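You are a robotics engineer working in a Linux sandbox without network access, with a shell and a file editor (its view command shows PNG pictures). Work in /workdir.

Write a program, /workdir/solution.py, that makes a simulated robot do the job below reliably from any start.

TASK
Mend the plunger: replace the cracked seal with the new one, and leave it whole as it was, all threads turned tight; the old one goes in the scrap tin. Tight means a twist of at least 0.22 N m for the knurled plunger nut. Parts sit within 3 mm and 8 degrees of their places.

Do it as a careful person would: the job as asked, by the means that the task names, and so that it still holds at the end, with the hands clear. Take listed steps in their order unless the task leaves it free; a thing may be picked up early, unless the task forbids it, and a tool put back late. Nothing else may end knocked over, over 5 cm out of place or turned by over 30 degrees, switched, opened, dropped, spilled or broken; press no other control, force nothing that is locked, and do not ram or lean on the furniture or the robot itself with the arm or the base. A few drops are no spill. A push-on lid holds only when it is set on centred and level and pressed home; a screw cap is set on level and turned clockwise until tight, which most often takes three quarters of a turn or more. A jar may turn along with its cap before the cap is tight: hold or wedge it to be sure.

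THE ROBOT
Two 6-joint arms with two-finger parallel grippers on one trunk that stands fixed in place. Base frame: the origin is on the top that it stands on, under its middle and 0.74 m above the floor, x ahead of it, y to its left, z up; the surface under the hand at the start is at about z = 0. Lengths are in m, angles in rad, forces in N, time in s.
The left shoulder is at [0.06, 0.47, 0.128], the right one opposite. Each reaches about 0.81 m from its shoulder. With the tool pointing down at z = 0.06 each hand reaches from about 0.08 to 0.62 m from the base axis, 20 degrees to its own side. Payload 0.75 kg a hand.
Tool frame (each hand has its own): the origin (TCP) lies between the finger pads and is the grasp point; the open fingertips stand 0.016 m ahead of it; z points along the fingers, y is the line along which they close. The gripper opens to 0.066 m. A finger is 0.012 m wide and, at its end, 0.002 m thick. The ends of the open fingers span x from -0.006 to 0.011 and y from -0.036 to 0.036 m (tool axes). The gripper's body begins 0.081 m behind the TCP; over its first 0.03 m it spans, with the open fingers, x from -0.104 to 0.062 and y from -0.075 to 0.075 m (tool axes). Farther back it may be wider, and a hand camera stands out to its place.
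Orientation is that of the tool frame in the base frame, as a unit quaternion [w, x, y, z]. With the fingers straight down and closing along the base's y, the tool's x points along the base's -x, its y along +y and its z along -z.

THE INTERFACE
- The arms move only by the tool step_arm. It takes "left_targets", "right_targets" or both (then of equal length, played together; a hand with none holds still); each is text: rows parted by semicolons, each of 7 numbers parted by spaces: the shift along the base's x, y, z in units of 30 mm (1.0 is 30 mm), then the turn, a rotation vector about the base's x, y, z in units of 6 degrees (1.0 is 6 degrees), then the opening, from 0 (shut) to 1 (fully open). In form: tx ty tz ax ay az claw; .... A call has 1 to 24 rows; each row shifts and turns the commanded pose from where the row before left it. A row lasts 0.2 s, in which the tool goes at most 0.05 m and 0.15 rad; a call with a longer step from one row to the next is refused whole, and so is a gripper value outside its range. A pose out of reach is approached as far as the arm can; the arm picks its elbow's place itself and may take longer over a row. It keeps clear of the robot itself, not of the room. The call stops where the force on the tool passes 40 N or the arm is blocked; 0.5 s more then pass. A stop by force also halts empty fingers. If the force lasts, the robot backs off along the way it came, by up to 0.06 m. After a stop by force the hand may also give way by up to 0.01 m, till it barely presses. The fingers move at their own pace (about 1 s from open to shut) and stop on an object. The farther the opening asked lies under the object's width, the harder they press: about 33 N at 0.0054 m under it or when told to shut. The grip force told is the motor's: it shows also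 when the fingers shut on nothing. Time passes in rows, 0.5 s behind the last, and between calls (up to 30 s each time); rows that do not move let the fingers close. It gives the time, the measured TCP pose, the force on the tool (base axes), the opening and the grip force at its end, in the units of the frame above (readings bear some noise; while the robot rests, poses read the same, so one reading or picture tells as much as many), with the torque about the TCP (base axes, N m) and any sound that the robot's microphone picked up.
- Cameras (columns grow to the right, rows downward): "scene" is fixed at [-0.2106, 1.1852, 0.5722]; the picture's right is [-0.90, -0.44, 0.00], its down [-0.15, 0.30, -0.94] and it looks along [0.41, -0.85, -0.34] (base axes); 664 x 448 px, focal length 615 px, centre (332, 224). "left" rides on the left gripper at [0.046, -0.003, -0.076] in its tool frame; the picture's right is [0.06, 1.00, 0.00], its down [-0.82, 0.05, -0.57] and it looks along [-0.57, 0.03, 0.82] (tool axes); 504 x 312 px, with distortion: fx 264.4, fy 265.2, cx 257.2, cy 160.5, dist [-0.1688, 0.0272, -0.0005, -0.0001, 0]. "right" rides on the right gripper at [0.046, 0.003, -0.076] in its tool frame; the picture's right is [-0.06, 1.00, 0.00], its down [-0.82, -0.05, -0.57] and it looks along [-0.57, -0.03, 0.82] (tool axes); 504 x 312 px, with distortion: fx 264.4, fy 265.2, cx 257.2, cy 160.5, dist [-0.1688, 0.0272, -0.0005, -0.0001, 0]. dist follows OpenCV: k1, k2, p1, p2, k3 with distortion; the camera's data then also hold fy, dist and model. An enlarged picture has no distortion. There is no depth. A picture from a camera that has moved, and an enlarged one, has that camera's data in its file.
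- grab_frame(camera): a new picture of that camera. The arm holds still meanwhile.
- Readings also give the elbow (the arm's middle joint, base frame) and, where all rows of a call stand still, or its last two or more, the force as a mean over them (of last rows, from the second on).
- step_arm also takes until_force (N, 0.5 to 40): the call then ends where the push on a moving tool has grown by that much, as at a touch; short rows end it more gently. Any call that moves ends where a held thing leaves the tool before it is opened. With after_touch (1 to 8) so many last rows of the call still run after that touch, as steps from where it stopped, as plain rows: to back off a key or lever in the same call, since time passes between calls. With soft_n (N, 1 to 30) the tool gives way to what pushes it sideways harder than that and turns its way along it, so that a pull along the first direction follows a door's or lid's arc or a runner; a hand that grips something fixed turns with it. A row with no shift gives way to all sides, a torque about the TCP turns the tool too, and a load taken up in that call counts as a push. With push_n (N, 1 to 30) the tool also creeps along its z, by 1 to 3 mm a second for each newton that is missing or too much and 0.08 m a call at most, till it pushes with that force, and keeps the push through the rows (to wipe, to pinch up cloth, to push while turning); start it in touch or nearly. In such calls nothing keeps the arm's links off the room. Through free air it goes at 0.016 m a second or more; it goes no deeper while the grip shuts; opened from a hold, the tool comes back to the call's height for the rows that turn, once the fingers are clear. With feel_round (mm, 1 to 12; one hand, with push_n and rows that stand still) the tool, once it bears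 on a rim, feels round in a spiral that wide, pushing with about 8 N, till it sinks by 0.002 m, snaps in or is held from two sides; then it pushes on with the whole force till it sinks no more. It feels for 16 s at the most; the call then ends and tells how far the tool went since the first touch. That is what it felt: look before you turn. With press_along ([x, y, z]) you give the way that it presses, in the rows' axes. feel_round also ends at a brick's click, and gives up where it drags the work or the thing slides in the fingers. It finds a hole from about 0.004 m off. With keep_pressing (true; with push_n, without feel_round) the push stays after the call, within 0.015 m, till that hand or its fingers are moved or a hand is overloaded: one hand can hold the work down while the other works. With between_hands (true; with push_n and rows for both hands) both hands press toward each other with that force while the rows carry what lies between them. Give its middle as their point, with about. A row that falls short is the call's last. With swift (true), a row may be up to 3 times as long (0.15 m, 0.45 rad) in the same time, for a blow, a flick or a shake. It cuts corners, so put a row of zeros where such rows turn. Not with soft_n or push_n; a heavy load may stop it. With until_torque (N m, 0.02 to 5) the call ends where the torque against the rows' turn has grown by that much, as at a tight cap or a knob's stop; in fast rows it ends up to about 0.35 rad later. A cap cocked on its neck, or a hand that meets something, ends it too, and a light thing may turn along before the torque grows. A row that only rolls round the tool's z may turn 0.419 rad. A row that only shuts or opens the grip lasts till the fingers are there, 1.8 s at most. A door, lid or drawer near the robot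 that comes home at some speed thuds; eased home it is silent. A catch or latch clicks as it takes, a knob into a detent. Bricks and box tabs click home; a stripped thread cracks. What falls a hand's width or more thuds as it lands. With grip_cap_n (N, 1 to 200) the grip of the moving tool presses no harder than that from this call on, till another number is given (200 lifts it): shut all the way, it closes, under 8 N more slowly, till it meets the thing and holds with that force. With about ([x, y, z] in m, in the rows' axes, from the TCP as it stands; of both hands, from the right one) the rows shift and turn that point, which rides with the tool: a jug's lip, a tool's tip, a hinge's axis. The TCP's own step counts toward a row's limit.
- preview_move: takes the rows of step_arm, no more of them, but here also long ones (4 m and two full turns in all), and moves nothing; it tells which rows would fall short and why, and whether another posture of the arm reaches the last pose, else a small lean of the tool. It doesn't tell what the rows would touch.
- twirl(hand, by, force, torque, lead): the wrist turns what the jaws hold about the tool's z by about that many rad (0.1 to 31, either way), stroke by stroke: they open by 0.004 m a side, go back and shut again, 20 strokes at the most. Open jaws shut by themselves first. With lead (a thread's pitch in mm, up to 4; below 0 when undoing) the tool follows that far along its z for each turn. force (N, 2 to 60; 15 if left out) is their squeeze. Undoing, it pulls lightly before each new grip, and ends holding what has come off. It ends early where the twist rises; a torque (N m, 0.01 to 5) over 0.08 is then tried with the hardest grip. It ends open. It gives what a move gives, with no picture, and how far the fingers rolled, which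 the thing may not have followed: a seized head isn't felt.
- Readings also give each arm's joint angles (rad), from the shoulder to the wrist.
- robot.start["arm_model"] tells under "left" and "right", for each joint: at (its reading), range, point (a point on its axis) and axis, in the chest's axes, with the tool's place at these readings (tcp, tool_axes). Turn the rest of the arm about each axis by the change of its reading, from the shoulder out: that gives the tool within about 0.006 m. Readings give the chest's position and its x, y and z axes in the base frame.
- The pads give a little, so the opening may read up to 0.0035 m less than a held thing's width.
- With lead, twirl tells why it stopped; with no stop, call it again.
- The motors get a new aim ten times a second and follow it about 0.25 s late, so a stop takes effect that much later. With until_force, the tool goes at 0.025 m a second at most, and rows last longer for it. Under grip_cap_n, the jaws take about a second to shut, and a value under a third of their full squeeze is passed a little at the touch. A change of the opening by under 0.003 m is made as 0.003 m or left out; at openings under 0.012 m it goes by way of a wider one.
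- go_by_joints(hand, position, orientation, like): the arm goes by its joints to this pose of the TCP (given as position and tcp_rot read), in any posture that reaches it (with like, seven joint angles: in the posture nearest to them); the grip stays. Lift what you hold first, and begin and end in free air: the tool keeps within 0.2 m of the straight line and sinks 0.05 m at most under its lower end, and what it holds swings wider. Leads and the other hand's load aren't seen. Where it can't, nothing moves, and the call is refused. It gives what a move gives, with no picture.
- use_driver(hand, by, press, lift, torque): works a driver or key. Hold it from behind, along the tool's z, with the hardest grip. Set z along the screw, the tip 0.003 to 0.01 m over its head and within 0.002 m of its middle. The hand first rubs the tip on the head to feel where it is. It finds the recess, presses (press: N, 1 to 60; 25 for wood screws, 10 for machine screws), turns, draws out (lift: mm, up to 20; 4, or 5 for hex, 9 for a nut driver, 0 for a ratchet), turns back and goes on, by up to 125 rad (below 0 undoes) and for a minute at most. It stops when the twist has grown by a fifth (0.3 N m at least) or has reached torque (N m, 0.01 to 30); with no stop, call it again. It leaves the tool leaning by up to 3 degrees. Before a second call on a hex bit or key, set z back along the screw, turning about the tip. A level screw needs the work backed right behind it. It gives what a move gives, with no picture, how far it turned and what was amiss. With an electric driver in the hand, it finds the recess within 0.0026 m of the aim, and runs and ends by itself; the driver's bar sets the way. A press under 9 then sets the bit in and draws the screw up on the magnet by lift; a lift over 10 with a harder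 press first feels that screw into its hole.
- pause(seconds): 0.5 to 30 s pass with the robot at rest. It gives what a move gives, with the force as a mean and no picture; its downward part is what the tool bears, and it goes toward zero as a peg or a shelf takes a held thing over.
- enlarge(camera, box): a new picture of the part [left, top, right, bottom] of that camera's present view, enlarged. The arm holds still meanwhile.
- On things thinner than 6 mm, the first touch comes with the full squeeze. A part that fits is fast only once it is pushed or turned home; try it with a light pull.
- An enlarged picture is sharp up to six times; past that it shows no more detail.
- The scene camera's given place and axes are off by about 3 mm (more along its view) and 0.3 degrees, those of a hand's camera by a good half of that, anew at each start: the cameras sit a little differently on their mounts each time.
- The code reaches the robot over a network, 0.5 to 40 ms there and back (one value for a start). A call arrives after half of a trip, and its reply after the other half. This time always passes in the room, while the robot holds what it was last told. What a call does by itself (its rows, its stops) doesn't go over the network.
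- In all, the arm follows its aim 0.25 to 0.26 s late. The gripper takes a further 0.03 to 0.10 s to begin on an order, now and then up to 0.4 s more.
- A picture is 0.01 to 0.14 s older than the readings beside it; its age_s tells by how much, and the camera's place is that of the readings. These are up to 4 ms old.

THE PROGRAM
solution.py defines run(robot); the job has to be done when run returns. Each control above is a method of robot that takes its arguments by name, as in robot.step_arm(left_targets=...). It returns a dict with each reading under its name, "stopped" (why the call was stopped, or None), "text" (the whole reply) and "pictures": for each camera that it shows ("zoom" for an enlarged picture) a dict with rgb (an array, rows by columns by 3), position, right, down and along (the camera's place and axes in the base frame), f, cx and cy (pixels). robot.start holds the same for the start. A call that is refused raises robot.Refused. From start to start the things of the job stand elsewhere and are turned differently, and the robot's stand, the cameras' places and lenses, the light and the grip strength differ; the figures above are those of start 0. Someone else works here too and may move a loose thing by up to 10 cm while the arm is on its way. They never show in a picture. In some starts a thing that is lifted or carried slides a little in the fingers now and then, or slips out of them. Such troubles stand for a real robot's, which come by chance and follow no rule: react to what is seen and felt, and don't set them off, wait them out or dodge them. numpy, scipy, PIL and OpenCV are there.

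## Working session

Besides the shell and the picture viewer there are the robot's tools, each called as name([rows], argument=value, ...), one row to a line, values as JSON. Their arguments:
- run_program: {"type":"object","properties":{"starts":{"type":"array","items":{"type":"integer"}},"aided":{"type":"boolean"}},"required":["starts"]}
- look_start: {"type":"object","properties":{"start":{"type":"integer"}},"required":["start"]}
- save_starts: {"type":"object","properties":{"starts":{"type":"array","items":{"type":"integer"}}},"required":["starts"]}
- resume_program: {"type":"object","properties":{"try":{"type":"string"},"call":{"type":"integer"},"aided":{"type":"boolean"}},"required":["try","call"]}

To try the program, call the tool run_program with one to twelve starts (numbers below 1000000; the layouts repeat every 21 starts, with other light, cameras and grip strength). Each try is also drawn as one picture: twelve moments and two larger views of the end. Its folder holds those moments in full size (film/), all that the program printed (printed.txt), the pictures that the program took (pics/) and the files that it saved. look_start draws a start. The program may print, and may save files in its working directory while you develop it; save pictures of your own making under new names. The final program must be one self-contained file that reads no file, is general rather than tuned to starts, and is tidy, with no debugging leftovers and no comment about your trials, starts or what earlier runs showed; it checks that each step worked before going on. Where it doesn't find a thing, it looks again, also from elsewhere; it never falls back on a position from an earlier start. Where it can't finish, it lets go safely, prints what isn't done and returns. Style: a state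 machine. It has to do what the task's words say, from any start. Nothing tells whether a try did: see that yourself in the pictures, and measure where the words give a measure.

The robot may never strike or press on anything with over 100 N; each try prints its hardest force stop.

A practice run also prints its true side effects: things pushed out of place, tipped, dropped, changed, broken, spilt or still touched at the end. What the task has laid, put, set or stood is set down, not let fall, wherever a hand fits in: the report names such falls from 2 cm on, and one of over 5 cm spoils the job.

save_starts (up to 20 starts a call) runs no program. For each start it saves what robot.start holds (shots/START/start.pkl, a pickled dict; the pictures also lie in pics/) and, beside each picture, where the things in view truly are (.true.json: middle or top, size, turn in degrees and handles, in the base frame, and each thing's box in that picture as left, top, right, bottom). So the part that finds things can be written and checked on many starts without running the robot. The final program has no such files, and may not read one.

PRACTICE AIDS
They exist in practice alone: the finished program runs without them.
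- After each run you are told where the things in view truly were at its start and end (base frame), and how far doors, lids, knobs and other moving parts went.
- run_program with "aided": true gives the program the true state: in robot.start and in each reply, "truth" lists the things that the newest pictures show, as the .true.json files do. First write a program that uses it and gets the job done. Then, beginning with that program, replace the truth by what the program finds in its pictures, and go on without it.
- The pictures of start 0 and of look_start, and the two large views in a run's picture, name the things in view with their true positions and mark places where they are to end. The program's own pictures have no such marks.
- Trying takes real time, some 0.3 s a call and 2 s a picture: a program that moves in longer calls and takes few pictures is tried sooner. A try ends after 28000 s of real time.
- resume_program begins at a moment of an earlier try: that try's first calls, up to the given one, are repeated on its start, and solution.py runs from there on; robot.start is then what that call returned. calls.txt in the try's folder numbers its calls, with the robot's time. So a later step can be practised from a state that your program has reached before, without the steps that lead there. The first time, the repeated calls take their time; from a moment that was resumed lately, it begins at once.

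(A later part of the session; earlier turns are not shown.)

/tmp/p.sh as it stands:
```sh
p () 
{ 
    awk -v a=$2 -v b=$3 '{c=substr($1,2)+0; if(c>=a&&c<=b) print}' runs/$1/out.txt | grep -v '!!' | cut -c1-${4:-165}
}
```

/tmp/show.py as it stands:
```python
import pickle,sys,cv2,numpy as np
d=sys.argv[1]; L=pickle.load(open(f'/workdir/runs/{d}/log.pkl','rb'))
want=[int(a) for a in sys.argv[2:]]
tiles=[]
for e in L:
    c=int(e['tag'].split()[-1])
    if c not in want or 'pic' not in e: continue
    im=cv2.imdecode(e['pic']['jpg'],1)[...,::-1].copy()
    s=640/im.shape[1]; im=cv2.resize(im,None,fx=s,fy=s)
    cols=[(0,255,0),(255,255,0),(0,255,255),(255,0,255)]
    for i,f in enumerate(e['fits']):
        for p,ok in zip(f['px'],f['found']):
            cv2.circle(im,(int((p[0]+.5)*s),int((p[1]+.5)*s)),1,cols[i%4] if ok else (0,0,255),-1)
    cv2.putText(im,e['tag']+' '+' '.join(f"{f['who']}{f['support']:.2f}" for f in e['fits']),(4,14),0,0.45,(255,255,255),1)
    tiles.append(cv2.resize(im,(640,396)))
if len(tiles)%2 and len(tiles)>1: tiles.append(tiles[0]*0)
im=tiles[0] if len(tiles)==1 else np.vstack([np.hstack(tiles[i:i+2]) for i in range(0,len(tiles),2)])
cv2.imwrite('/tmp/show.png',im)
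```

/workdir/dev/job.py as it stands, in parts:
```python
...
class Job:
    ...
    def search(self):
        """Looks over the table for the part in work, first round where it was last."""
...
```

```bash
cd /workdir; cat dev/hand.py dev/h.py dev/exp9.py
```

```text
# ---------------------------------------------------------------- one hand

TIP = 15.5 * MM
PAD = np.array([2.5, 0, 10.5]) * MM
CLOSE, WIDE = [100, 0, 410, 192], None


def tool_points(gap):
    """Points on the fingers, their tips first, and some millimetres outside the gripper's body and the wrist."""
    points = [(3.75 + across * (5.25 + 0.18 * back), side * (gap / 2 / MM + out * min(2.5 + 0.52 * back, 42)),
               TIP / MM - back) for back in (0, 8, 16, 26, 38, 52, 66, 80)
              for across in (-1, 0, 1) for out in (0, 0.5, 1) for side in (-1, 1)]
    points += [(x, y, z) for x in np.linspace(-110, 68, 13) for y in np.linspace(-81, 81, 12) for z in (-75, -111)]
    points += [(x, y, z) for x in (-45, 0, 45) for y in (-45, 0, 45) for z in range(-140, -270, -40)]
    return np.array(points) * MM


def off_ground(pose, ground):
    """The tool's pose, raised till the fingertips are clear of the ground."""
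    tips = apply(pose, [(-1.5 * MM, 0, TIP), (9 * MM, 0, TIP)])[:, 2].min()
    return frame(UP * max(0, ground + 4 * MM - tips)) @ pose


def around(point, rotation, pad=PAD):
    """The tool's pose with its pads either side of a point."""
    return frame(point - rotation @ pad, rotation)


class Hand(Arm):
    """An arm with its camera, its load, and what pictures have shown of the errors in its readings."""

    def __init__(self, robot, name, rest):
        super().__init__(robot, name)
        view = View(robot.start["pictures"][name])
        self.rest = np.array(rest)
        self.given = inv(view.pose) @ self.pose
        self.mount = Fit(view, finger_edges(self.gap), self.given, [3 * MM] * 3 + [0.002] * 3, 12).pose
        self.offsets, self.rise = np.zeros(6), 0.0
        self.stand = self.load = self.hold = None
        self.hold_seen = True

    def send(self, aims, turn_most=0.145, **options):
        reply = super().send(aims, turn_most, **options)
        if self.load and not self.holds():
            raise Setback(f"the {self.load.name} is no longer in the fingers")
        return reply

    def place(self):
        """The tool's true pose."""
        return frame(self.pose[:3, 3] + UP * self.rise, self.forward(self.q + self.offsets)[0][:3, :3])

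    def yaw(self):
        place = self.place()
        return float(np.arctan2(-place[0, 1], place[1, 1]))

    def reading(self, pose):
        """What the arm reads when its tool truly has this pose."""
        position = pose[:3, 3] - UP * self.rise
        q = self.joints(frame(position, pose[:3, :3]))
        error = self.forward(q + self.offsets)[0][:3, :3] @ self.forward(q)[0][:3, :3].T
        return frame(position, error.T @ pose[:3, :3])

    def learn(self, view, seen):
        """The stand is upright on the table: seeing it gives the tool's true tilt and height."""
        tool, stand = self.place(), view.eye @ seen
        level = swing(stand[:3, 2], UP)
        offset = level @ (stand[:3, 3] - tool[:3, 3])
        self.offsets[3:] += np.linalg.solve(self.forward(self.q + self.offsets)[1][3:, 3:], rotvec(level))
        self.rise = -offset[2] - self.pose[2, 3]
        self.stand = frame((tool[:3, 3] + offset) * [1, 1, 0], level @ stand[:3, :3])
        view.eye = self.place() @ inv(self.mount)

    def look(self, box=CLOSE):
        """A new picture, with the fingers masked; so is the load, once its pose in them is measured."""
        if box is WIDE:
            view = View(self.robot.grab_frame(camera=self.name)["pictures"][self.name])
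        else:
            view = View(self.robot.enlarge(camera=self.name, box=box)["pictures"]["zoom"])
        self.pose = frame((view.pose @ self.given)[:3, 3], self.pose[:3, :3])
        view.eye = self.place() @ inv(self.mount)
        for side in (-1, 1):
            view.cover(apply(self.mount, finger_hull(self.gap, side)), 0.008 * view.focal[0])
        if self.load:
            self.inspect(view)
            view.cover(apply(self.mount @ self.hold, self.load.shape.hull()), 0.012 * view.focal[0])
        return view

    def inspect(self, view):
        """Measures how the load sits in the fingers."""
        pinch = UP * apply(inv(self.hold), PAD)[2]
        pinched = apply(self.hold, pinch) * [1, 0, 1]
        spread = [3 * MM, 0.7 * MM, 3 * MM, 0.012, 0.06, 1e-5]
        for turns, least in (([0, -8, 8, -17, 17, -28, 28], 0.6), ([-40, 40, -55, 55, -70, 70, -90, 90], 0.7)):
            poses = [self.mount @ frame(pinched + deeper * UP, FLIP @ turned(0, self.pitch() + turn * DEG))
                     @ frame(-pinch) for turn in turns for deeper in (0, -4 * MM, 4 * MM)]
            fit = best_fit(view, self.load.shape, poses, spread, (0.005, 0.12), pinch)
            self.hold_seen = fit.support > least
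            if self.hold_seen:
                self.hold = inv(self.mount) @ fit.pose
                return

    def pitch(self):
        """The load's tilt when the fingers point straight down."""
        return tilt_of(FLIP @ self.hold[:3, :3], 0)

    def holds(self):
        return self.gap > 0.015

    def take(self, part):
        """Shuts the fingers on a part."""
        self.grip(0)
        if all(abs(self.gap + 1.5 * MM - width) > 4 * MM for _, width in (part.neck, part.waist)):
            raise Setback(f"the fingers missed the {part.name}")
        self.load, self.hold = part, inv(self.place()) @ part.pose
        self.hold = frame(self.hold[:3, 3] * [1, 0, 1], FLIP @ turned(0, self.pitch()))
        self.hold_seen = True

    def release(self):
        self.load = None
        self.grip(self.gap + 11 * MM)

    def carrying(self, pose):
        """The tool's pose when the load has this one."""
        return pose @ inv(self.hold)

    def go(self, pose, **options):
        self.move(self.reading(pose), **options)

    def lift(self, height, **options):
        """Goes straight up or down till the tool's origin is at this height."""
        pose = self.pose.copy()
        pose[2, 3] = height - self.rise
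        self.move(pose, **options)

    def points_of_tool(self):
        load = [apply(self.hold, self.load.shape.hull())] if self.load else []
        return np.vstack([tool_points(self.gap)] + load)

    def travel(self, goal, clutter, **options):
        """Goes up, across by the joints as high as the things on the way call for, and down."""
        goal = self.reading(goal)
        if np.linalg.norm((goal - self.pose)[:2, 3]) < 0.012 and apart(goal, self.pose)[1] < 0.2:
            return self.move(goal, **options)
        change = self.joints(goal) - self.q
        count = int(max(np.linalg.norm((goal - self.pose)[:2, 3]) / 0.033, np.abs(change).max() / 0.14)) + 2
        way = self.q + np.outer(np.linspace(0, 1, count), change)
        stops = np.array([self.forward(q)[0] for q in way])
        places = [frame(stop[:3, 3] + UP * self.rise, self.forward(q + self.offsets)[0][:3, :3])
                  for stop, q in zip(stops, way)]
        heights = stops[:, 2, 3] + clutter.depths(places, self.points_of_tool(), 0.02, 0.035) + 0.014
        heights = np.maximum(maximum_filter1d(heights, 3), stops[:, 2, 3])
        stops[:, 2, 3] = np.minimum(np.maximum.accumulate(heights), np.maximum.accumulate(heights[::-1])[::-1])
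        self.move(*stops, goal, **options)

    def face_ahead(self):
        """Unwinds the wrist till the camera looks away from the shoulder."""
        self.roll(0)


# ================================================================ DEV HARNESS
import pickle, os, time, sys
STATES='survey choose search undo_nut lift_off put_aside fetch thread_on tighten put_in_tin recover finish give_up'.split()
np.set_printoptions(precision=1, suppress=True, linewidth=200)
LOG=[]; OUT=[]; DEV=dict(calls=0,truth=[],t=0,state='',pic=None,cap=1400,job=None); CALLS=[]
class Cap(BaseException): pass
def say(*a):
    OUT.append(f"[{DEV['calls']} {DEV['t']:.0f}s] "+' '.join(str(x) for x in a))
class Spy:
    def __init__(s,robot): s.r=robot; s.start=robot.start; s.Refused=robot.Refused
    def __getattr__(s,n):
        def call(**k):
            if DEV['t']>DEV['cap']: raise Cap()
            DEV['calls']+=1
            r=getattr(s.r,n)(**k)
            if r.get('pictures'): DEV['pic']=list(r['pictures'].values())[0]; DEV['truth']=r.get('truth') or []
            DEV['t']=r.get('time_s',DEV['t'])
            ex=[l for l in r['text'].split('\n') if 'ound' in l or 'stopped' in l]
            if ex and n!='enlarge' and n!='grab_frame': say('  !!',ex)
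            j=DEV['job']
            if j and n=='step_arm':
                h=j.hand.name; CALLS.append(f"[{DEV['calls']} {DEV['t']:.0f}s] {sys._getframe(3).f_code.co_name} {h[0]} rows {k[h+'_targets'].count(';')+1 if h+'_targets' in k else 0} {np.array(r[h+'_position'])*1000} q{np.round(r[h+'_joint angles'],2).tolist()} F{np.array(r[h+'_contact_force'])} gap {r[h+'_finger_gap']*1000:.1f} trim{j.hand.trim*1000}")
            return r
        return call
def tr(*names):
    return ' '.join(f"{t['name'][-6:]}{[round(c*1000) for c in t['centre']]}"+(f"t{t['tilt']}/{t.get('yaw')}" if t['tilt'] else '') for t in DEV['truth'] if 'centre' in t and any(n in t['name'] for n in names) and 'size' in t)
def hook(cls,name,after):
    f=getattr(cls,name)
    def g(self,*a,**k):
        r=f(self,*a,**k); after(self,r,*a,**k); return r
    g.__name__=name; setattr(cls,name,g)
_look=Hand.look
def look_(self,close=CLOSE):
    n=len(LOG); LOG.append(dict(tag=f"{DEV['state']} {DEV['calls']+1}",fits=[]))
    try: return _look(self,close)
    finally:
        p=dict(DEV['pic']); p['jpg']=cv2.imencode('.png',np.asarray(p.pop('rgb')))[1]
        LOG[n].update(pic=p,pose=self.pose,place=self.place(),gap=self.gap,mount=self.mount,truth=DEV['truth'],hand=self.name,hold=self.hold,load=self.load and self.load.name,stand=self.stand,q=self.q)
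Hand.look=look_
_best=best_fit
def best_fit(view,shape,poses,*a,**k):
    f=_best(view,shape,poses,*a,**k); DEV['fit']=f
    if LOG and hasattr(f,'marks'): LOG[-1]['fits'].append(dict(px=f.marks[0].astype(np.float32),found=f.found,pose=f.pose,start=poses[0],support=f.support,who=sys._getframe(1).f_code.co_name))
    return f
def note_fit(f,who):
    DEV['fit']=f
    if LOG and f is not None and hasattr(f,'marks'): LOG[-1]['fits'].append(dict(px=f.marks[0].astype(np.float32),found=f.found,pose=f.pose,start=f.prior,support=getattr(f,'merit',f.support),who=who))
_fs=fit_shape
def fit_shape(*a):
    f=_fs(*a)
    if sys._getframe(2).f_code.co_name=='candidates' or sys._getframe(1).f_code.co_name=='candidates': note_fit(f,'')
    return f
_acc=Job.accept
def acc_(j,v,p,f,least):
    r=_acc(j,v,p,f,least); note_fit(f,f'acc{least}'); DEV['m']=f.merit if f else 0; return r
Job.accept=acc_
def fs(): return f"s{DEV['fit'].support:.2f}/{DEV['fit'].count}" if DEV.get('fit') else 's-'
def ax(j): return j.stand()[:3,3]
def tl(T): return f"t{np.degrees(np.arccos(np.clip(T[2,2],-1,1))):.0f}/{np.degrees(np.arctan2(T[1,2],T[0,2])):.0f}"
def tool(T): return f"{T[:3,3]*1000} yaw {np.degrees(np.arctan2(-T[0,1],T[1,1])):.0f} lean {np.degrees(tilt_of(T[:3,:3]@FLIP,np.arctan2(-T[0,1],T[1,1]))):.0f}"
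hook(Hand,'inspect',lambda h,r,v: say('   hold',h.hold_seen,h.hold[:3,3]*1000,f'p{h.pitch()/DEG:.1f}',fs(),'gap',h.gap))
hook(Job,'sight',lambda j,r,v: say('   sight',r,fs(),j.hand.stand[:2,3]*1000,'rise',round(j.hand.rise*1000,1),j.hand.offsets[3:]/DEG,*(['foot',(j.foot()-ax(j))*1000] if j.hand.load else []),tr('stand',j.part.name.split()[-1] if j.hand.load else 'zzz')))
hook(Job,'on_rod',lambda j,r,v,p: say('   on_rod',p.name,r,(p.pose[:3,3]-ax(j))*1000,fs()))
def loc_(j,r,v,p):
    LOG[-1].update(part=p.name,result=r,part_pose=p.pose); say('   locate',p.name,r,p.spot()*1000,tl(p.pose),f"m{DEV['m']:.2f}",tr(p.name.split()[-1]))
hook(Job,'locate',loc_)
_loc=Job.locate
def loc2(j,v,p): LOG[-1].update(prior=p.pose); return _loc(j,v,p)
Job.locate=loc2
def cand_(j,r,v,p):
    LOG[-1].update(part=p.name,cands=r,others=[(o.name,o.pose) for o in j.loose() if o is not p and not o.lost],stack=[(o.name,o.height) for o in j.stack]); say('   candidates',p.name,[f"{T*1000}" for T in r],tr(p.name.split()[-1]))
hook(Job,'candidates',cand_)
def id_(j,r,v,p,s):
    LOG[-1].update(part=p.name,result=r,part_pose=p.pose,spot=s); say('   identify',p.name,r,s*1000,*([p.spot()*1000,tl(p.pose)] if r else []),f"m{DEV['m']:.2f}")
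hook(Job,'identify',id_)
hook(Job,'plan_grip',lambda j,r,p,h: r[1] is not None and abs(r[1][2,2])>0.999 and r[0] is h or say('   plan_grip',r[0].name,None if r[1] is None else tool(r[1])))
hook(Job,'find_stand',lambda j,r: say('   find_stand',j.hand.name,j.hand.stand[:2,3]*1000,fs(),j.hand.offsets[3:]/DEG,round(j.hand.rise*1000,1),tr('stand')))
hook(Job,'find_tin',lambda j,r: say('   find_tin',j.tin[:2,3]*1000,tr('tin')))
hook(Job,'sight_tin',lambda j,r,*a: say('   sight_tin',r,fs(),DEV['fit'].doubt[:2]*1000,None if j.tin is None else j.tin[:2,3]*1000,tr('tin')))
_sd=Job.set_down
def sd_(j,rest):
    p=j.hand.load; say('   rest',p.shape.spot(rest)*1000,tl(rest),'tool',tool(j.hand.carrying(rest)),'room',round(j.room_at(p.shape.spot(rest),p)*1000)); _sd(j,rest)
Job.set_down=sd_
hook(Job,'slip_over',lambda j,r: say('   slip_over',r,(j.foot()-ax(j))*1000,j.hand.lead()*1000))
hook(Job,'start_nut',lambda j,r: say('   start_nut',r,(j.foot()-ax(j))*1000))
hook(Job,'pull_tight',lambda j,r: say('   pull_tight',r))
hook(Hand,'take',lambda h,r,p: say('   take',p.name,h.hold[:3,3]*1000,f'p{h.pitch()/DEG:.0f}',h.gap,h.reply[h.name+'_finger_force']))
_rel=Hand.release
def rel_(h):
    say('   release',h.load.name,h.load.shape.spot(h.place()@h.hold)*1000,tl(h.place()@h.hold),'lead',h.lead()*1000); _rel(h)
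Hand.release=rel_
hook(Arm,'roll',lambda h,r,*a,**k: h.gap<.04 and say('   roll',round(h.q[5],2),'T',r[h.name+'_wrist_torque'][2],h.place()[:3,3]*1000))
_settle=Arm.settle
def settle_(h,goal,*a,**k):
    m=h.miss(goal)[:3]*1000; c=DEV['calls']; _settle(h,goal,*a,**k); say('   settle',m,'->',h.miss(goal)[:3]*1000,DEV['calls']-c)
Arm.settle=settle_
def freeze(o,memo):
    if isinstance(o,Spy): return ('@robot',)
    if isinstance(o,Shape): return ('@shape',[k for k,v in globals().items() if v is o][0])
    if isinstance(o,(Job,Hand,Part,Table)):
        if id(o) in memo: return ('@ref',id(o))
        memo[id(o)]=1; return ('@obj',id(o),type(o).__name__,{k:freeze(v,memo) for k,v in o.__dict__.items() if k!='reply'})
    if isinstance(o,list): return [freeze(v,memo) for v in o]
    return o
def thaw(o,memo,robot):
    if isinstance(o,list): return [thaw(v,memo,robot) for v in o]
    if isinstance(o,tuple) and o and isinstance(o[0],str):
        if o[0]=='@robot': return robot
        if o[0]=='@shape': return globals()[o[1]]
        if o[0]=='@ref': return memo[o[1]]
        if o[0]=='@obj':
            x=memo[o[1]]=object.__new__(globals()[o[2]]); x.__dict__.update({k:thaw(v,memo,robot) for k,v in o[3].items()}); return x
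    return o
CK={}
def state_wrap(name):
    f=getattr(Job,name)
    def g(self):
        DEV['state']=name
        if name!='choose':
            CK[DEV['calls']]=pickle.dumps((name,freeze(self,{}))); say(name.upper(),self.part and self.part.name)
        try: return f(self)
        except Exception as e: say('SETBACK',repr(e)); raise
    g.__name__=name; setattr(Job,name,g)
for _n in STATES: state_wrap(_n)
def run(robot):
    spy=Spy(robot); t0=time.process_time()
    try:
        if 'scene' in robot.start.get('pictures',{}) and robot.start.get('time_s',0)==0:
            job=Job(spy); state=job.survey; pickle.dump(robot.start,open('start.pkl','wb'))
        else:
            d,c=open('/workdir/dev/resume.txt').read().split(); DEV['calls']=int(c)
            spy.start=pickle.load(open(f'/workdir/runs/{d}/start.pkl','rb')); pickle.dump(spy.start,open('start.pkl','wb'))
            name,fz=pickle.loads(pickle.load(open(f'/workdir/runs/{d}/ck.pkl','rb'))[int(c)]); job=thaw(fz,{},spy); state=getattr(job,name)
        DEV['job']=job
        if 'experiment' in globals(): experiment(job,state)
        else: job.run(state)
    except Cap: print('CAPPED'); say('CAPPED')
    finally:
        pickle.dump(LOG,open('log.pkl','wb')); pickle.dump(CK,open('ck.pkl','wb')); open('out.txt','w').write('\n'.join(OUT)+'\n'); open('moves.txt','w').write('\n'.join(CALLS)+'\n')
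        print('cpu',round(time.process_time()-t0),'looks',len(LOG))

# saboteur: one part is turned upside down on the table, another is let fall
INVERT=set()
_askew,_ready=Part.askew,Part.ready
Part.askew=lambda p,t: wrap(t-np.pi) if p.name in INVERT else _askew(p,t)
Part.ready=lambda p: p.pose[2,2]<-0.97 if p.name in INVERT else _ready(p)
def drop(job,rng,leans=(45,85),kinds=[.5,.3,.2],heights=(.09,.15)):
    hand,part=job.hand,job.hand.load; S=job.stand()[:3,3]
    for _ in range(600):
        kind=rng.choice(['table','plate','board'],p=kinds)
        a=rng.uniform(0,2*np.pi)
        spot={'table':np.array([rng.uniform(.16,.3),rng.uniform(-.05,.25),0]),'plate':S+0.055*np.array([np.cos(a),np.sin(a),0]),'board':np.array([rng.uniform(.28,.42),rng.uniform(.28,.4),0])}[kind]
        pose=frame(spot+UP*rng.uniform(*heights),attitude(hand.bearing(spot)+rng.choice([-1,1])*rng.uniform(.6,1.4),rng.uniform(*leans)*DEG))
        if hand.manages(pose) and job.clutter(tall=True).depths([pose],hand.points_of_tool(),0.01)[0]<-0.012: break
    else: say('NO DROP POSE'); return
    say('DROP',part.name,kind,tool(pose)); job.travel(pose); hand.grip(.066); hand.grip(0)
    raise Setback('dropped by the harness')
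def experiment(job,state):
    rng=np.random.default_rng(int(abs(job.left.q).sum()*1e4)+SEED)
    names=['nut','follower','upper seal','spacer','cracked seal','new seal']
    inv_=rng.choice(['nut','follower','upper seal','new seal','none'],p=INVP); rest=[n for n in names if n!=inv_]; rng.shuffle(rest)
    todo=dict(invert={inv_},drop=set(rest[:NDROP+(inv_=='none')])); say('PLAN',todo); print('plan',todo)
    _choose=Job.choose
    def choose(j):
        p=j.hand.load
        if p and p.name in todo['invert']: todo['invert'].clear(); INVERT.add(p.name); say('INVERT',p.name)
        if p and p.name in INVERT and p.name!='nut':
            if j.hand.pitch()>20*DEG: INVERT.clear(); drop(j,rng,(88,100),[1,0,0],(.085,.11))
            else:
                INVERT.clear(); j.put_aside(); INVERT.add(p.name)
        if p and p.name in todo['drop']: todo['drop'].discard(p.name); drop(j,rng)
        for p in j.loose():
            if p.name in INVERT and not p.lost and p.ready():
                INVERT.clear(); say('INVERTED',p.name,tr(p.name.split()[-1])); p.lose(p.spot())
        return _choose(j)
    Job.choose=choose
    job.run(state)
SEED,NDROP,INVP=3,2,[.0,.5,.1,.1,.3]
```

```bash
cd /workdir; sed -n 325,357p dev/job.py; python3 /tmp/show.py 020_start9 293 320 344 366; . /tmp/p.sh; p 020_start9 270 372 190
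```

```text
        for part in parts:
            shape = shape.plus(part.shape, part.height)
        return shape

    def on_axis(self, height, base=None, yaw=None):
        """An upright pose at a height over the stand's middle or another base, turned away from the shoulder."""
        foot = (self.stand() if base is None else base)[:3, 3]
        return frame(foot + UP * height, turned(self.hand.bearing(self.stand()[:3, 3]) if yaw is None else yaw))

    def rod_lean(self, part):
        """The tool's lean at the rod: none, unless that is near the end of the arm's reach."""
        beyond = self.left.reach(self.stand()[:3, 3]) - 0.53
        return 0.0 if part is self.nut else float(np.clip(5 * beyond, 0, 0.25))

    def at_rod(self, part):
        return attitude(self.hand.bearing(self.stand()[:3, 3]), self.rod_lean(part))

    def foot(self):
        return (self.hand.place() @ self.hand.hold)[:3, 3]

    def sits_well(self):
        hand, part = self.hand, self.hand.load
        askew = abs(part.askew(hand.pitch() + self.rod_lean(part)))
        return hand.hold_seen and askew < (4.5 if part is self.nut else 13) * DEG

    # ------------------------------------------------------------ looking

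    def look(self, box=CLOSE):
        view = self.hand.look(box)
        self.table.note(view)
        return view

    def outlook(self, hand, point, turn=0.0, distance=0.15):
[272 380s]    locate upper seal True [192.3 153.    0.6] t0/-55 m0.84 seal[407, 141, 64] seal[193, 156, 8] d seal[360, 402, 17]
[274 383s]    settle [-0.6  1.5 -3.6] -> [ 0.9 -0.7  0.8] 1
[275 385s]    take upper seal [ 0.9  0.  18.1] p0 0.0484 32.3
[277 386s]    hold True [ 0.7  0.4 18.4] p-0.7 s0.83/214 gap 0.0484
[277 386s] THREAD_ON upper seal
[279 389s]    hold True [ 0.8  0.3 18.5] p-1.1 s0.83/214 gap 0.0484
[279 389s]    sight True s0.83/253 [406.1 138.3] rise 2.9 [3.5 2.4 0.1] foot [ -3.    1.1 140. ]  stand[407, 142, 65] seal[407, 141, 64] seal[402, 143, 147]t1/-116.0 d seal[360, 402, 17]
[285 394s]    settle [-1.4  0.6  0.3] -> [-0.1 -0.4 -0.1] 5
[286 394s]    hold True [ 1.   0.3 18.3] p-1.5 s0.79/212 gap 0.0484
[286 394s]    sight True s0.82/263 [406.  138.4] rise 2.1 [3.6 2.3 0.1] foot [ -0.1   0.1 133.2]  stand[407, 142, 65] seal[407, 141, 64] seal[405, 142, 141]t1/-116.0 d seal[360, 402, 17]
[288 396s]    slip_over True [  1.7  -1.2 120. ] [ 3.  20.7  7.6 -3.6  4.7  2.4]
[289 398s]    release upper seal [407.8 137.2  87.2] t0/-129 lead [  1.2  22.2  13.6   0.4 -15.   -4.6]
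[293 401s]    sight True s0.80/251 [406.6 138.8] rise 2.6 [3.4 2.2 0.1]  stand[407, 142, 65]
[293 401s]    on_rod upper seal True [-0.3 -0.  88.3] s0.66/191
[293 401s] FETCH follower
[296 405s]    locate follower True [206.3 227.1   2. ] t0/-65 m0.80 llower[206, 229, 13]
[300 410s]    settle [-0.3 -2.1 -0.6] -> [0.2 0.7 1. ] 3
[301 411s]    take follower [ 3.3  0.  29.3] p-1 0.0266 33.2
[303 412s]    hold True [ 3.   0.3 29.7] p-1.2 s0.93/125 gap 0.0266
[303 412s] THREAD_ON follower
[305 415s]    hold True [ 3.1  0.3 29.7] p-1.3 s0.96/125 gap 0.0266
[305 415s]    sight True s0.77/282 [405.3 138.9] rise 3.3 [3.5 2.5 0.1] foot [  0.8  -1.8 147.7]  stand[407, 142, 65] llower[406, 141, 158]t1/-116.0
[312 420s]    settle [-1.   0.8  2.5] -> [ 0.2 -0.3 -0.6] 6
[313 420s]    hold True [ 3.1  0.3 29.7] p-1.5 s0.94/126 gap 0.0266
[313 420s]    sight True s0.80/278 [404.3 138.8] rise 3.3 [3.6 2.9 0.1] foot [  0.8   0.1 134.5]  stand[407, 142, 65] llower[405, 143, 145]t1/-116.0
[315 422s]    slip_over True [  2.   0. 122.] [ 3.2 29.1  2.   7.8  7.  -3. ]
[316 424s]    release follower [406.9 138.   91.7] t1/142 lead [-2.4 33.8 -3.8  4.4 12.1 -7.1]
[320 426s]    sight True s0.80/388 [404.8 139.5] rise 4.0 [3.4 3.1 0.1]  stand[407, 142, 65]
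[320 426s]    on_rod follower True [ 1.  -0.4 94.3] s0.77/131
[320 426s] LIFT_OFF follower
[323 428s]    sight True s0.78/391 [404.7 140. ] rise 3.9 [3.3 2.9 0.2]  stand[407, 142, 65]
[323 428s]    on_rod follower True [ 0.8 -0.5 94.8] s0.84/136
[327 432s]    settle [ 0.9 -0.2  2.1] -> [-0.2 -0.4 -0.1] 3
[328 433s]    take follower [ 2.7 -0.  29.6] p-1 0.0265 33.2
[329 434s] THREAD_ON follower
[331 435s]    hold True [ 0.7  0.1 31.7] p-1.4 s0.95/125 gap 0.0265
[331 435s]    sight True s0.81/284 [404.3 139.9] rise 3.4 [3.4 3.1 0.1] foot [  1.9   0.2 139.1]  stand[407, 142, 65] llower[406, 144, 150]
[337 440s]    settle [-2.6  0.3 -5.1] -> [ 0.3  0.  -1.1] 6
[338 440s]    hold True [ 0.8  0.2 31.8] p-1.6 s0.93/125 gap 0.0265
[338 440s]    sight True s0.80/294 [403.7 140. ] rise 3.4 [3.5 3.3 0.1] foot [  0.5   0.1 135. ]  stand[407, 142, 65] llower[404, 144, 145]t2/-117.0
[339 441s]    slip_over True [  2.9  -1.6 124.3] [-0.8 17.1 13.7  2.   0.1  3. ]
[340 442s]    release follower [407.4 137.2  91.9] t1/156 lead [-3.2 27.  10.7  6.5 -3.9 -1. ]
[344 445s]    sight True s0.81/391 [404.4 139.9] rise 4.1 [3.4 3.  0.1]  stand[407, 142, 65]
[344 445s]    on_rod follower True [ 1.5 -1.1 94.9] s0.81/132
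[344 445s] LIFT_OFF follower
[347 447s]    sight True s0.83/382 [404.4 139.2] rise 4.2 [3.4 3.  0.1]  stand[407, 142, 65]
[347 447s]    on_rod follower True [ 1.7 -1.1 94.4] s0.90/133
[351 450s]    settle [-1.6  3.3 -2.3] -> [-0.7 -0.2  0.1] 3
[352 451s]    take follower [ 2.8 -0.  30. ] p-1 0.0266 33.4
[353 453s] THREAD_ON follower
[355 454s]    hold True [ 1.3  0.2 31.5] p-0.3 s0.94/126 gap 0.0266
[355 454s]    sight True s0.82/284 [404.2 139.6] rise 3.7 [3.5 3.1 0.1] foot [ -0.    0.3 140.2]  stand[407, 142, 65] llower[404, 144, 150]t1/-118.0
[358 456s]    settle [ 1.2 -1.1  0.9] -> [-0.1  0.3 -0. ] 2
[359 456s]    hold True [ 1.3  0.4 31.6] p-0.6 s0.94/127 gap 0.0266
[359 456s]    sight True s0.81/286 [404.  139.6] rise 3.2 [3.6 3.2 0.1] foot [  0.5  -0.2 133.3]  stand[407, 142, 65] llower[404, 143, 144]t2/-118.0
[361 458s]    slip_over True [  2.6  -1.4 122.4] [-0.3 21.3 17.6  5.  -5.8 -3. ]
[362 459s]    release follower [407.2 137.5  92.4] t0/143 lead [-1.2 24.6 11.7  2.  -6.4 -2.5]
[366 463s]    sight True s0.82/389 [404.5 139.7] rise 3.8 [3.5 3.1 0.1]  stand[407, 142, 65]
[366 463s]    on_rod follower True [  0.5  -0.5 104.2] s0.66/164
[366 463s] LIFT_OFF follower
[369 464s]    sight True s0.79/348 [404.7 139.7] rise 4.3 [3.4 3.  0.1]  stand[407, 142, 65]
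[369 464s]    on_rod follower True [  0.6  -0.5 104.2] s0.67/142
[372 467s]    settle [-0.5  1.2  0.9] -> [-0.9 -0.6  0.1] 2
```

View /tmp/show.png

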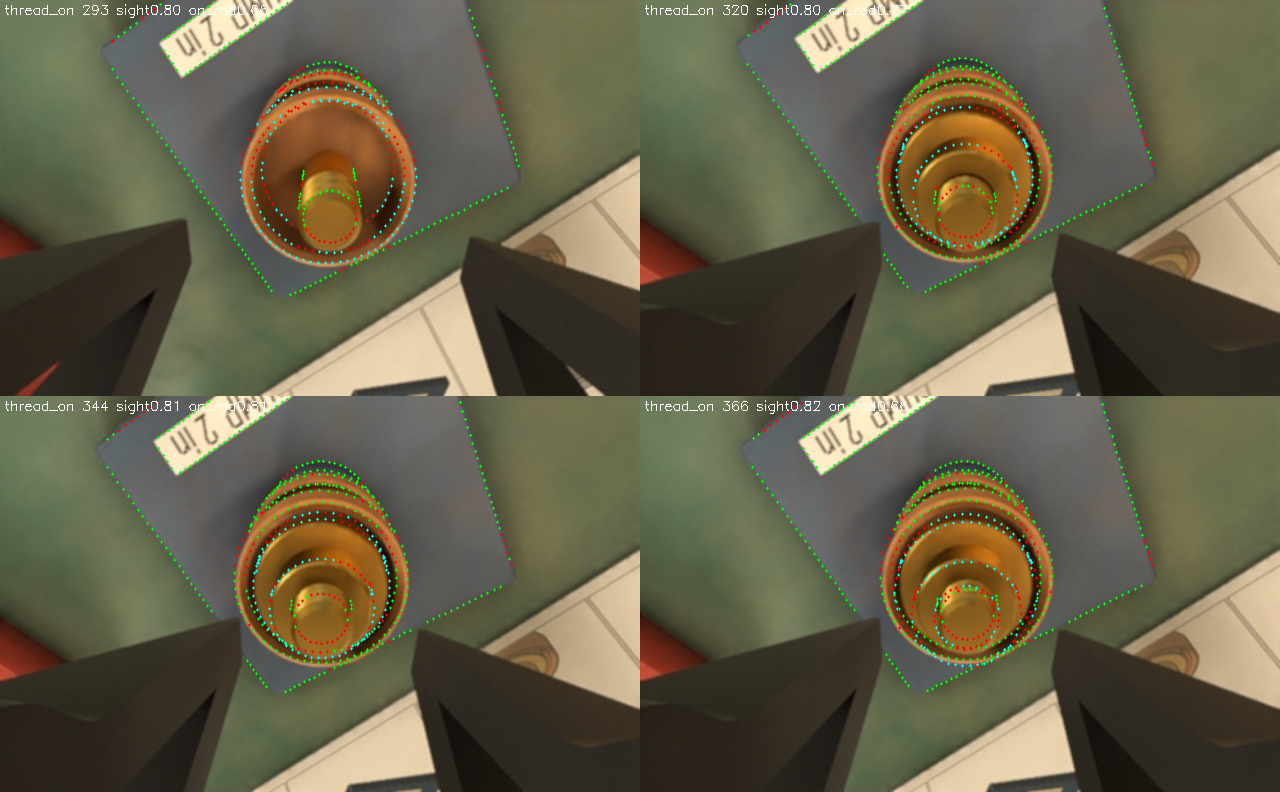

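```bash
cd /workdir; grep -h "on_rod\|find_stand" runs/020_start9/out.txt | head -40 | cut -c1-150; python3 - <<'E'
import re,glob,collections,numpy as np
seat={'cracked seal':56,'new seal':56,'spacer':60,'upper seal':86,'follower':90}
for run in ['016','017','018','019','020']:
  for f in sorted(glob.glob(f'/workdir/runs/{run}_*/out.txt')):
    d=collections.defaultdict(list)
    for l in open(f):
        m=re.search(r'on_rod (.+?) True \[\s*(\S+)\s+(\S+)\s+(\S+?)\s*\]',l)
        if m and m[1] in seat: d[m[1]].append(round(float(m[4])-seat[m[1]],1))
    print(f.split('/')[-2],{k[:4]:v[:4] for k,v in d.items()})
E
```

```text
[3 3s]    find_stand left [407.7 128.7] s0.83/725 [3.1 1.2 0.2] 4.1  stand[407, 142, 65]
[15 32s]    on_rod nut True [  0.5  -0.3 116.3] s0.82/147
[25 45s]    on_rod nut True [  0.4  -0.2 117.9] s0.83/147
[30 54s]    on_rod nut True [  0.4  -0.2 119.7] s0.82/147
[37 65s]    on_rod nut True [  0.4  -0.2 121. ] s0.83/146
[43 74s]    on_rod nut True [  0.4  -0.2 123.2] s0.84/147
[50 85s]    on_rod nut True [  0.5  -0.3 124.8] s0.86/147
[60 97s]    on_rod nut True [  0.3  -0.3 126.6] s0.84/147
[108 174s]    on_rod follower True [-0.2  0.1 91.9] s0.85/113
[125 195s]    on_rod upper seal True [-0.5  0.2 86.7] s0.88/195
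[142 216s]    on_rod spacer True [-0.9  0.7 62.6] s0.94/102
[160 238s]    on_rod cracked seal True [-0.   0.8 55.6] s0.76/177
[240 351s]    on_rod new seal True [-0.9  0.2 57.8] s0.88/184
[269 376s]    on_rod spacer True [ 0.4  0.2 62.8] s0.95/94
[293 401s]    on_rod upper seal True [-0.3 -0.  88.3] s0.66/191
[320 426s]    on_rod follower True [ 1.  -0.4 94.3] s0.77/131
[323 428s]    on_rod follower True [ 0.8 -0.5 94.8] s0.84/136
[344 445s]    on_rod follower True [ 1.5 -1.1 94.9] s0.81/132
[347 447s]    on_rod follower True [ 1.7 -1.1 94.4] s0.90/133
[366 463s]    on_rod follower True [  0.5  -0.5 104.2] s0.66/164
[369 464s]    on_rod follower True [  0.6  -0.5 104.2] s0.67/142
[381 479s]    on_rod follower True [  0.7  -0.5 104.4] s0.67/165
[384 481s]    on_rod follower True [  0.7  -0.4 104.3] s0.66/164
[396 497s]    on_rod follower True [ 0.9 -0.6 95.2] s0.84/134
[399 499s]    on_rod follower True [ 0.7 -0.7 95.2] s0.81/133
[413 511s]    on_rod follower True [ 1.9 -1.  93.9] s0.86/133
[416 512s]    on_rod follower True [ 1.7 -1.  94.1] s0.86/133
[461 545s]    on_rod follower True [  0.5  -0.5 104.2] s0.63/162
[464 547s]    on_rod follower True [-0.5 -0.3 99.5] s0.66/141
[488 566s]    on_rod follower True [ 1.3 -0.7 94.4] s0.81/134
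[491 567s]    on_rod follower True [ 1.3 -0.8 94.4] s0.87/134
[502 582s]    on_rod follower True [ 1.3 -0.2 94.9] s0.82/134
[505 584s]    on_rod follower True [ 1.4 -0.3 94.6] s0.80/133
[533 606s]    on_rod follower True [ 1.7 -1.1 94.1] s0.90/133
[536 608s]    on_rod follower True [ 1.6 -1.2 94.3] s0.87/133
[576 638s]    on_rod follower True [  0.7  -0.4 104.3] s0.70/144
[579 639s]    on_rod follower True [  0.7  -0.2 104.2] s0.65/142
[591 654s]    on_rod follower True [-0.6 -0.2 99.9] s0.65/144
[594 656s]    on_rod follower True [ 1.2 -0.6 99.7] s0.73/132
[607 673s]    on_rod follower True [  1.   -0.4 100.2] s0.74/133
019_start1 {'foll': [2.0, 1.7], 'uppe': [1.2, 0.5], 'spac': [2.4, 2.4], 'crac': [-0.2], 'new ': [1.7]}
019_start10 {'foll': [1.5, 1.2], 'uppe': [1.1, 0.1], 'spac': [2.2, 2.5, 2.7, 2.3], 'crac': [0.2], 'new ': [1.8]}
019_start13 {'foll': [1.0, 1.3], 'uppe': [0.5, 0.3], 'spac': [1.4, 1.4], 'crac': [-1.0], 'new ': [1.0]}
019_start17 {'foll': [1.7]}
019_start19 {'foll': [1.2, 1.3], 'uppe': [0.6, 1.1], 'spac': [2.0, 0.6], 'crac': [-0.8], 'new ': [1.4]}
019_start4 {'foll': [1.0, 1.5], 'uppe': [0.5, 0.4], 'spac': [1.4, 2.4], 'crac': [-1.3], 'new ': [1.8]}
019_start6 {'foll': [1.1, 1.5], 'uppe': [0.6, 0.5], 'spac': [1.9, 1.8], 'crac': [-0.8], 'new ': [0.9]}
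019_start8 {'foll': [0.6, 2.0], 'uppe': [0.0, 1.1], 'spac': [1.1, 2.2], 'crac': [-1.2], 'new ': [1.3]}
020_start0 {'foll': [1.5, 1.6], 'uppe': [1.0, 0.9], 'spac': [2.2, 1.3], 'crac': [-0.8], 'new ': [1.8]}
020_start11 {'foll': [2.0, 2.7], 'uppe': [1.0, 1.3], 'spac': [2.3, 2.1], 'crac': [-1.0], 'new ': [1.5]}
020_start14 {'foll': [1.6, 2.2], 'uppe': [1.1, 1.2], 'spac': [2.1, 2.4], 'crac': [-0.1], 'new ': [1.5]}
020_start17 {'foll': [1.5], 'uppe': [0.6], 'spac': [2.4], 'crac': [-0.6]}
020_start2 {'foll': [0.9, 1.3], 'uppe': [0.5, 0.6], 'spac': [1.5, 0.7], 'crac': [-0.2], 'new ': [1.2]}
020_start4 {'foll': [1.0, 1.1], 'uppe': [0.7, 0.3], 'spac': [1.4, 1.1], 'crac': [-1.3], 'new ': [1.6]}
020_start7 {'foll': [0.9, 1.3], 'uppe': [0.3, 1.1], 'spac': [1.7, 1.8], 'crac': [-0.1], 'new ': [1.6]}
020_start9 {'foll': [1.9, 4.3, 4.8, 4.9], 'uppe': [0.7, 2.3], 'spac': [2.6, 2.8], 'crac': [-0.4], 'new ': [1.8]}
```

```bash
cd /workdir; grep -n "identify cracked seal True\|DROP\|SETBACK" runs/020_start17/out.txt | head -24 | cut -c1-170
```

```text
56:[78 116s] DROP nut plate [409.7 186.9 138.9] yaw -78 lean 66
114:[168 247s] DROP cracked seal board [348.2 375.5  99. ] yaw 53 lean 48
121:[186 290s]    identify cracked seal True [281.9 589.8  15.4] [293.3 594.    2.6] t87/84 m0.60
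138:[201 312s] SETBACK Setback('the fingers missed the cracked seal')
145:[212 328s]    identify cracked seal True [252.5 622.9  17.4] [266.1 627.2   2.2] t89/82 m0.62
167:[231 354s]    identify cracked seal True [249.  627.3  18.3] [262.1 631.4   2.9] t89/82 m0.63
180:[241 372s] SETBACK Setback('the fingers missed the cracked seal')
187:[251 392s]    identify cracked seal True [251.2 623.6  18.5] [244.2 626.5  10.5] t92/-90 m0.73
200:[262 412s] SETBACK Setback('the fingers missed the cracked seal')
207:[273 430s] SETBACK Setback('the fingers missed the cracked seal')
214:[284 451s]    identify cracked seal True [237.9 634.2   3.3] [230.7 632.4  14. ] t87/86 m0.68
225:[295 468s] SETBACK Setback('the fingers missed the cracked seal')
232:[306 492s]    identify cracked seal True [236.2 634.2   3.9] [230.6 632.4  13.7] t87/86 m0.67
245:[317 510s] SETBACK Setback('the fingers missed the cracked seal')
252:[329 534s]    identify cracked seal True [244.5 628.1   3.2] [244.2 625.2  15.8] t86/85 m0.70
263:[339 551s] SETBACK Setback('the fingers missed the cracked seal')
270:[350 570s] SETBACK Setback('the fingers missed the cracked seal')
277:[361 590s]    identify cracked seal True [245.1 625.2   4.6] [242.  622.8  13.9] t86/86 m0.68
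295:[376 611s]    identify cracked seal True [238.3 633.9   3.1] [230.5 632.3  13.3] t87/86 m0.66
306:[386 627s] SETBACK Setback('the fingers missed the cracked seal')
313:[396 646s]    identify cracked seal True [240.8 629.4   0.5] [245.8 629.5   2.8] t86/85 m0.66
326:[410 665s] SETBACK Setback('the fingers missed the cracked seal')
333:[422 688s]    identify cracked seal True [241.2 628.3   5.3] [237.  631.5   2.5] t90/82 m0.59
350:[440 712s] SETBACK Setback('the fingers missed the cracked seal')
```

```bash
cd /workdir; python3 /tmp/show.py 020_start17 186 189 251 258; . /tmp/p.sh; p 020_start17 168 202 170
```

```text
[168 247s] DROP cracked seal board [348.2 375.5  99. ] yaw 53 lean 48
[172 256s] RECOVER cracked seal
[177 265s] SEARCH cracked seal
[179 267s]    candidates cracked seal [] seal[328, 393, 17] seal[165, 148, 8] d seal[1545, 3236, -714]t90/76.0
[181 274s]    candidates cracked seal [] seal[328, 393, 17] seal[165, 148, 8] d seal[1545, 3236, -714]t90/76.0
[183 281s]    candidates cracked seal [] seal[328, 393, 17] seal[165, 148, 8] d seal[1545, 3236, -714]t90/76.0
[185 290s]    candidates cracked seal ['[281.9 589.8  15.4]'] seal[328, 393, 17] seal[165, 148, 8] d seal[1545, 3236, -714]t90/76.0
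[186 290s]    identify cracked seal True [281.9 589.8  15.4] [293.3 594.    2.6] t87/84 m0.60
[186 290s]    plan_grip left [294.  600.6  37.7] yaw 84 lean -16
[188 298s]    locate cracked seal True [275.5 600.7   5.9] t88/95 m0.64 seal[328, 393, 17] seal[165, 148, 8] d seal[1545, 3236, -714]t90/76.0
[188 298s]    plan_grip left [274.9 607.3  41.1] yaw 95 lean -16
[190 300s]    locate cracked seal True [260.2 599.9   4.8] t90/88 m0.67 seal[328, 393, 17] seal[165, 148, 8] d seal[1545, 3236, -714]t90/76.0
[190 300s]    plan_grip left [260.4 606.6  40.2] yaw 88 lean -16
[192 302s]    locate cracked seal True [249.2 601.4   2.8] t86/90 m0.63 seal[328, 393, 17] seal[165, 148, 8] d seal[1545, 3236, -714]t90/76.0
[192 302s]    plan_grip left [249.3 608.   38. ] yaw 90 lean -16
[192 302s] FETCH cracked seal
[192 302s]    plan_grip left [249.3 608.   38. ] yaw 90 lean -16
[194 304s]    locate cracked seal True [232.8 602.5   6.7] t84/90 m0.74 seal[328, 393, 17] seal[165, 148, 8] d seal[1545, 3236, -714]t90/76.0
[194 304s]    plan_grip left [232.9 607.8  42.8] yaw 90 lean -8
[196 306s]    locate cracked seal True [216.9 595.2   9.7] t85/89 m0.65 seal[328, 393, 17] seal[165, 148, 8] d seal[1545, 3236, -714]t90/76.0
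[196 306s]    plan_grip left [217.  600.5  45.6] yaw 89 lean -8
[198 308s]    locate cracked seal True [216.6 593.   13.4] t84/90 m0.79 seal[328, 393, 17] seal[165, 148, 8] d seal[1545, 3236, -714]t90/76.0
[198 308s]    plan_grip left [216.5 598.3  49.4] yaw 90 lean -8
[200 310s]    settle [-1.  -0.5 -2.5] -> [ 0.3 -0.7  1.6] 1
[201 312s] SETBACK Setback('the fingers missed the cracked seal')
[201 312s] RECOVER cracked seal
```

View /tmp/show.png

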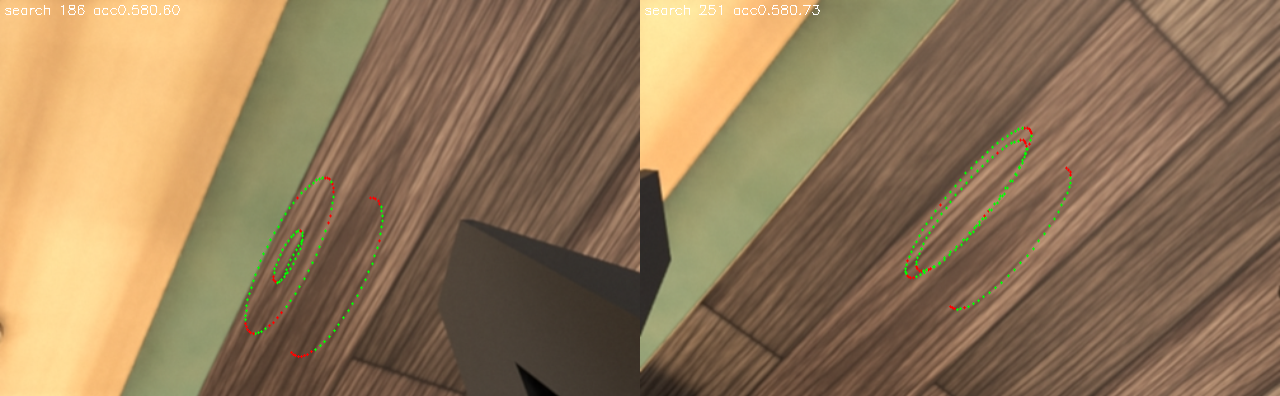

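```bash
cd /workdir; cat /tmp/ev.py | head -70; cat /tmp/mk.py | head -40; cat /tmp/vw.py | head -20
```

```text
import os; os.environ['OMP_NUM_THREADS']='1'; os.environ['OPENBLAS_NUM_THREADS']='1'
import sys,time; sys.path.insert(0,'/workdir/dev')
from dv import *
cv2.setNumThreads(1)
G=lib('geo','vis','find'); G2=lib('geo','vis','find'); globals().update(G)
SH={'knurled plunger nut':NUT,'seal':SEAL,'cracked seal':SEAL,'brass spacer':SPACER,'brass follower':FOLLOWER}
D=pickle.load(open(sys.argv[1],'rb')); step=int(sys.argv[2])
def loose(e):
    return [t for t in e['truth'] if t['name'] in SH and t['centre'][2]<0.045]
def one(i):
    e=D[i]
    if 'cands' in e: return []
    v=rebuild(G,e); rng=np.random.default_rng(i); res=[]
    for t in loose(e):
        sh=SH[t['name']]; c=np.array(t['centre']); h=apply(inv(v.eye),sh.hull()+c-UP*sh.height()/2)
        vis=v.shows(v.pixels(h)).mean()
        if vis<0.8 or np.linalg.norm(h.mean(0))>0.25: continue
        t0=time.time(); f=fit_shape(v,sh,np.r_[c[:2]+rng.uniform(-.02,.02,2),0.007],0.04)
        if f is None: res.append(('pos',i,t['name'],t['tilt'],0,0,0,0,None)); continue
        P=v.eye@f.pose; tilt=np.degrees(np.arccos(P[2,2]))
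        res.append(('pos',i,t['name'],t['tilt'],f.merit,tilt,np.linalg.norm(sh.spot(P)[:2]-c[:2])*1000,(sh.spot(P)[2]-t['foot_top_z'][0])*1000,f.pose,time.time()-t0))
    if 'prior' in e:
        sh={'nut':NUT,'spacer':SPACER,'follower':FOLLOWER}.get(e['part'],SEAL)
        s=sh.spot(e['prior'])
        if all(np.linalg.norm(np.array(t['centre'][:2])-s[:2])>0.075 for t in loose(e)):
            f=fit_shape(v,sh,np.r_[s[:2],0.007],0.04)
            if f: res.append(('neg',i,e['part'],0,f.merit,np.degrees(np.arccos((v.eye@f.pose)[2,2])),*(v.eye@f.pose)[:2,3]*1000,f.pose))
    return res
if __name__=='__main__':
    from multiprocessing import Pool
    R=sum(Pool(2).map(one,range(0,len(D),step)),[]); pickle.dump(R,open('/tmp/ev.pkl','wb'))
    import collections; g=collections.defaultdict(list)
    for r in R:
        if r[0]=='neg' and r[4]>0.6: print('neg',r[1:3],np.round(r[4:8],2))
        if r[0]=='neg': g['neg',r[2],0].append(r[4]); continue
        dt=abs(r[5]-r[3]); 
        if SH[r[2]].mirrored: dt=min(dt,abs(180-r[5]-r[3]))
        ok=dt<12 and r[6]<18
        g['pos' if ok else 'WRONG',r[2],round(r[3]/10)*10].append(r[4])
        if not ok: print('wrong',r[1],D[r[1]]['run'],D[r[1]]['tag'],r[2:4],np.round(r[4:8],2))
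    for k in sorted(g): print(k,len(g[k]),np.percentile(g[k],[0,10,50,90,100]))
    print('time',np.mean([r[9] for r in R if len(r)>9]))
# dataset of close/wide pictures with loose parts
import sys,glob; sys.path.insert(0,'/workdir/dev')
from dv import *
out=[]
for d in sorted(sum((glob.glob('/workdir/runs/'+a+'*') for a in sys.argv[2:]),[])):
    L=pickle.load(open(d+'/log.pkl','rb')); last=None
    for e in L:
        if 'pic' not in e or e['load']: continue
        who=[f['who'] for f in e['fits']]
        if not('prior' in e or 'cands' in e or 'confirm' in who): continue
        e={k:v for k,v in e.items() if k!='fits'}; e['run']=d.split('/')[-1]; out.append(e)
print(len(out)); pickle.dump(out,open(sys.argv[1],'wb'))
import sys; sys.argv,args=[sys.argv[0],sys.argv[1],'1'],sys.argv[2:]
exec(open('/tmp/ev.py').read().split("if __name__")[0])
R=pickle.load(open('/tmp/ev.pkl','rb'))
sel=eval(args[0])
ims=[]
for r in sel:
    e=D[r[1]]; v=rebuild(G,e); sh=SH.get(r[2]) or {'nut':NUT,'spacer':SPACER,'follower':FOLLOWER}.get(r[2],SEAL)
    f=PartFit(v,sh,v.eye@r[8]); m=f.merit
    if hasattr(f,'agrees'): f.found=f.agrees
    im=draw(v,[f],2,0.8); u=(f.marks[0].mean(0)*2).astype(int); x=np.clip(u[0]-200,0,im.shape[1]-400); y=np.clip(u[1]-200,0,im.shape[0]-400)
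    im=im[y:y+400,x:x+400].copy(); cv2.putText(im,f"{r[1]} {r[2][-8:]} {m:.2f} t{r[5]:.0f} z{sh.spot(v.eye@f.pose)[2]*1000:.0f}",(4,18),0,0.6,(255,0,255),2); ims.append(im)
mosaic(ims,4,'/tmp/show.png')
```

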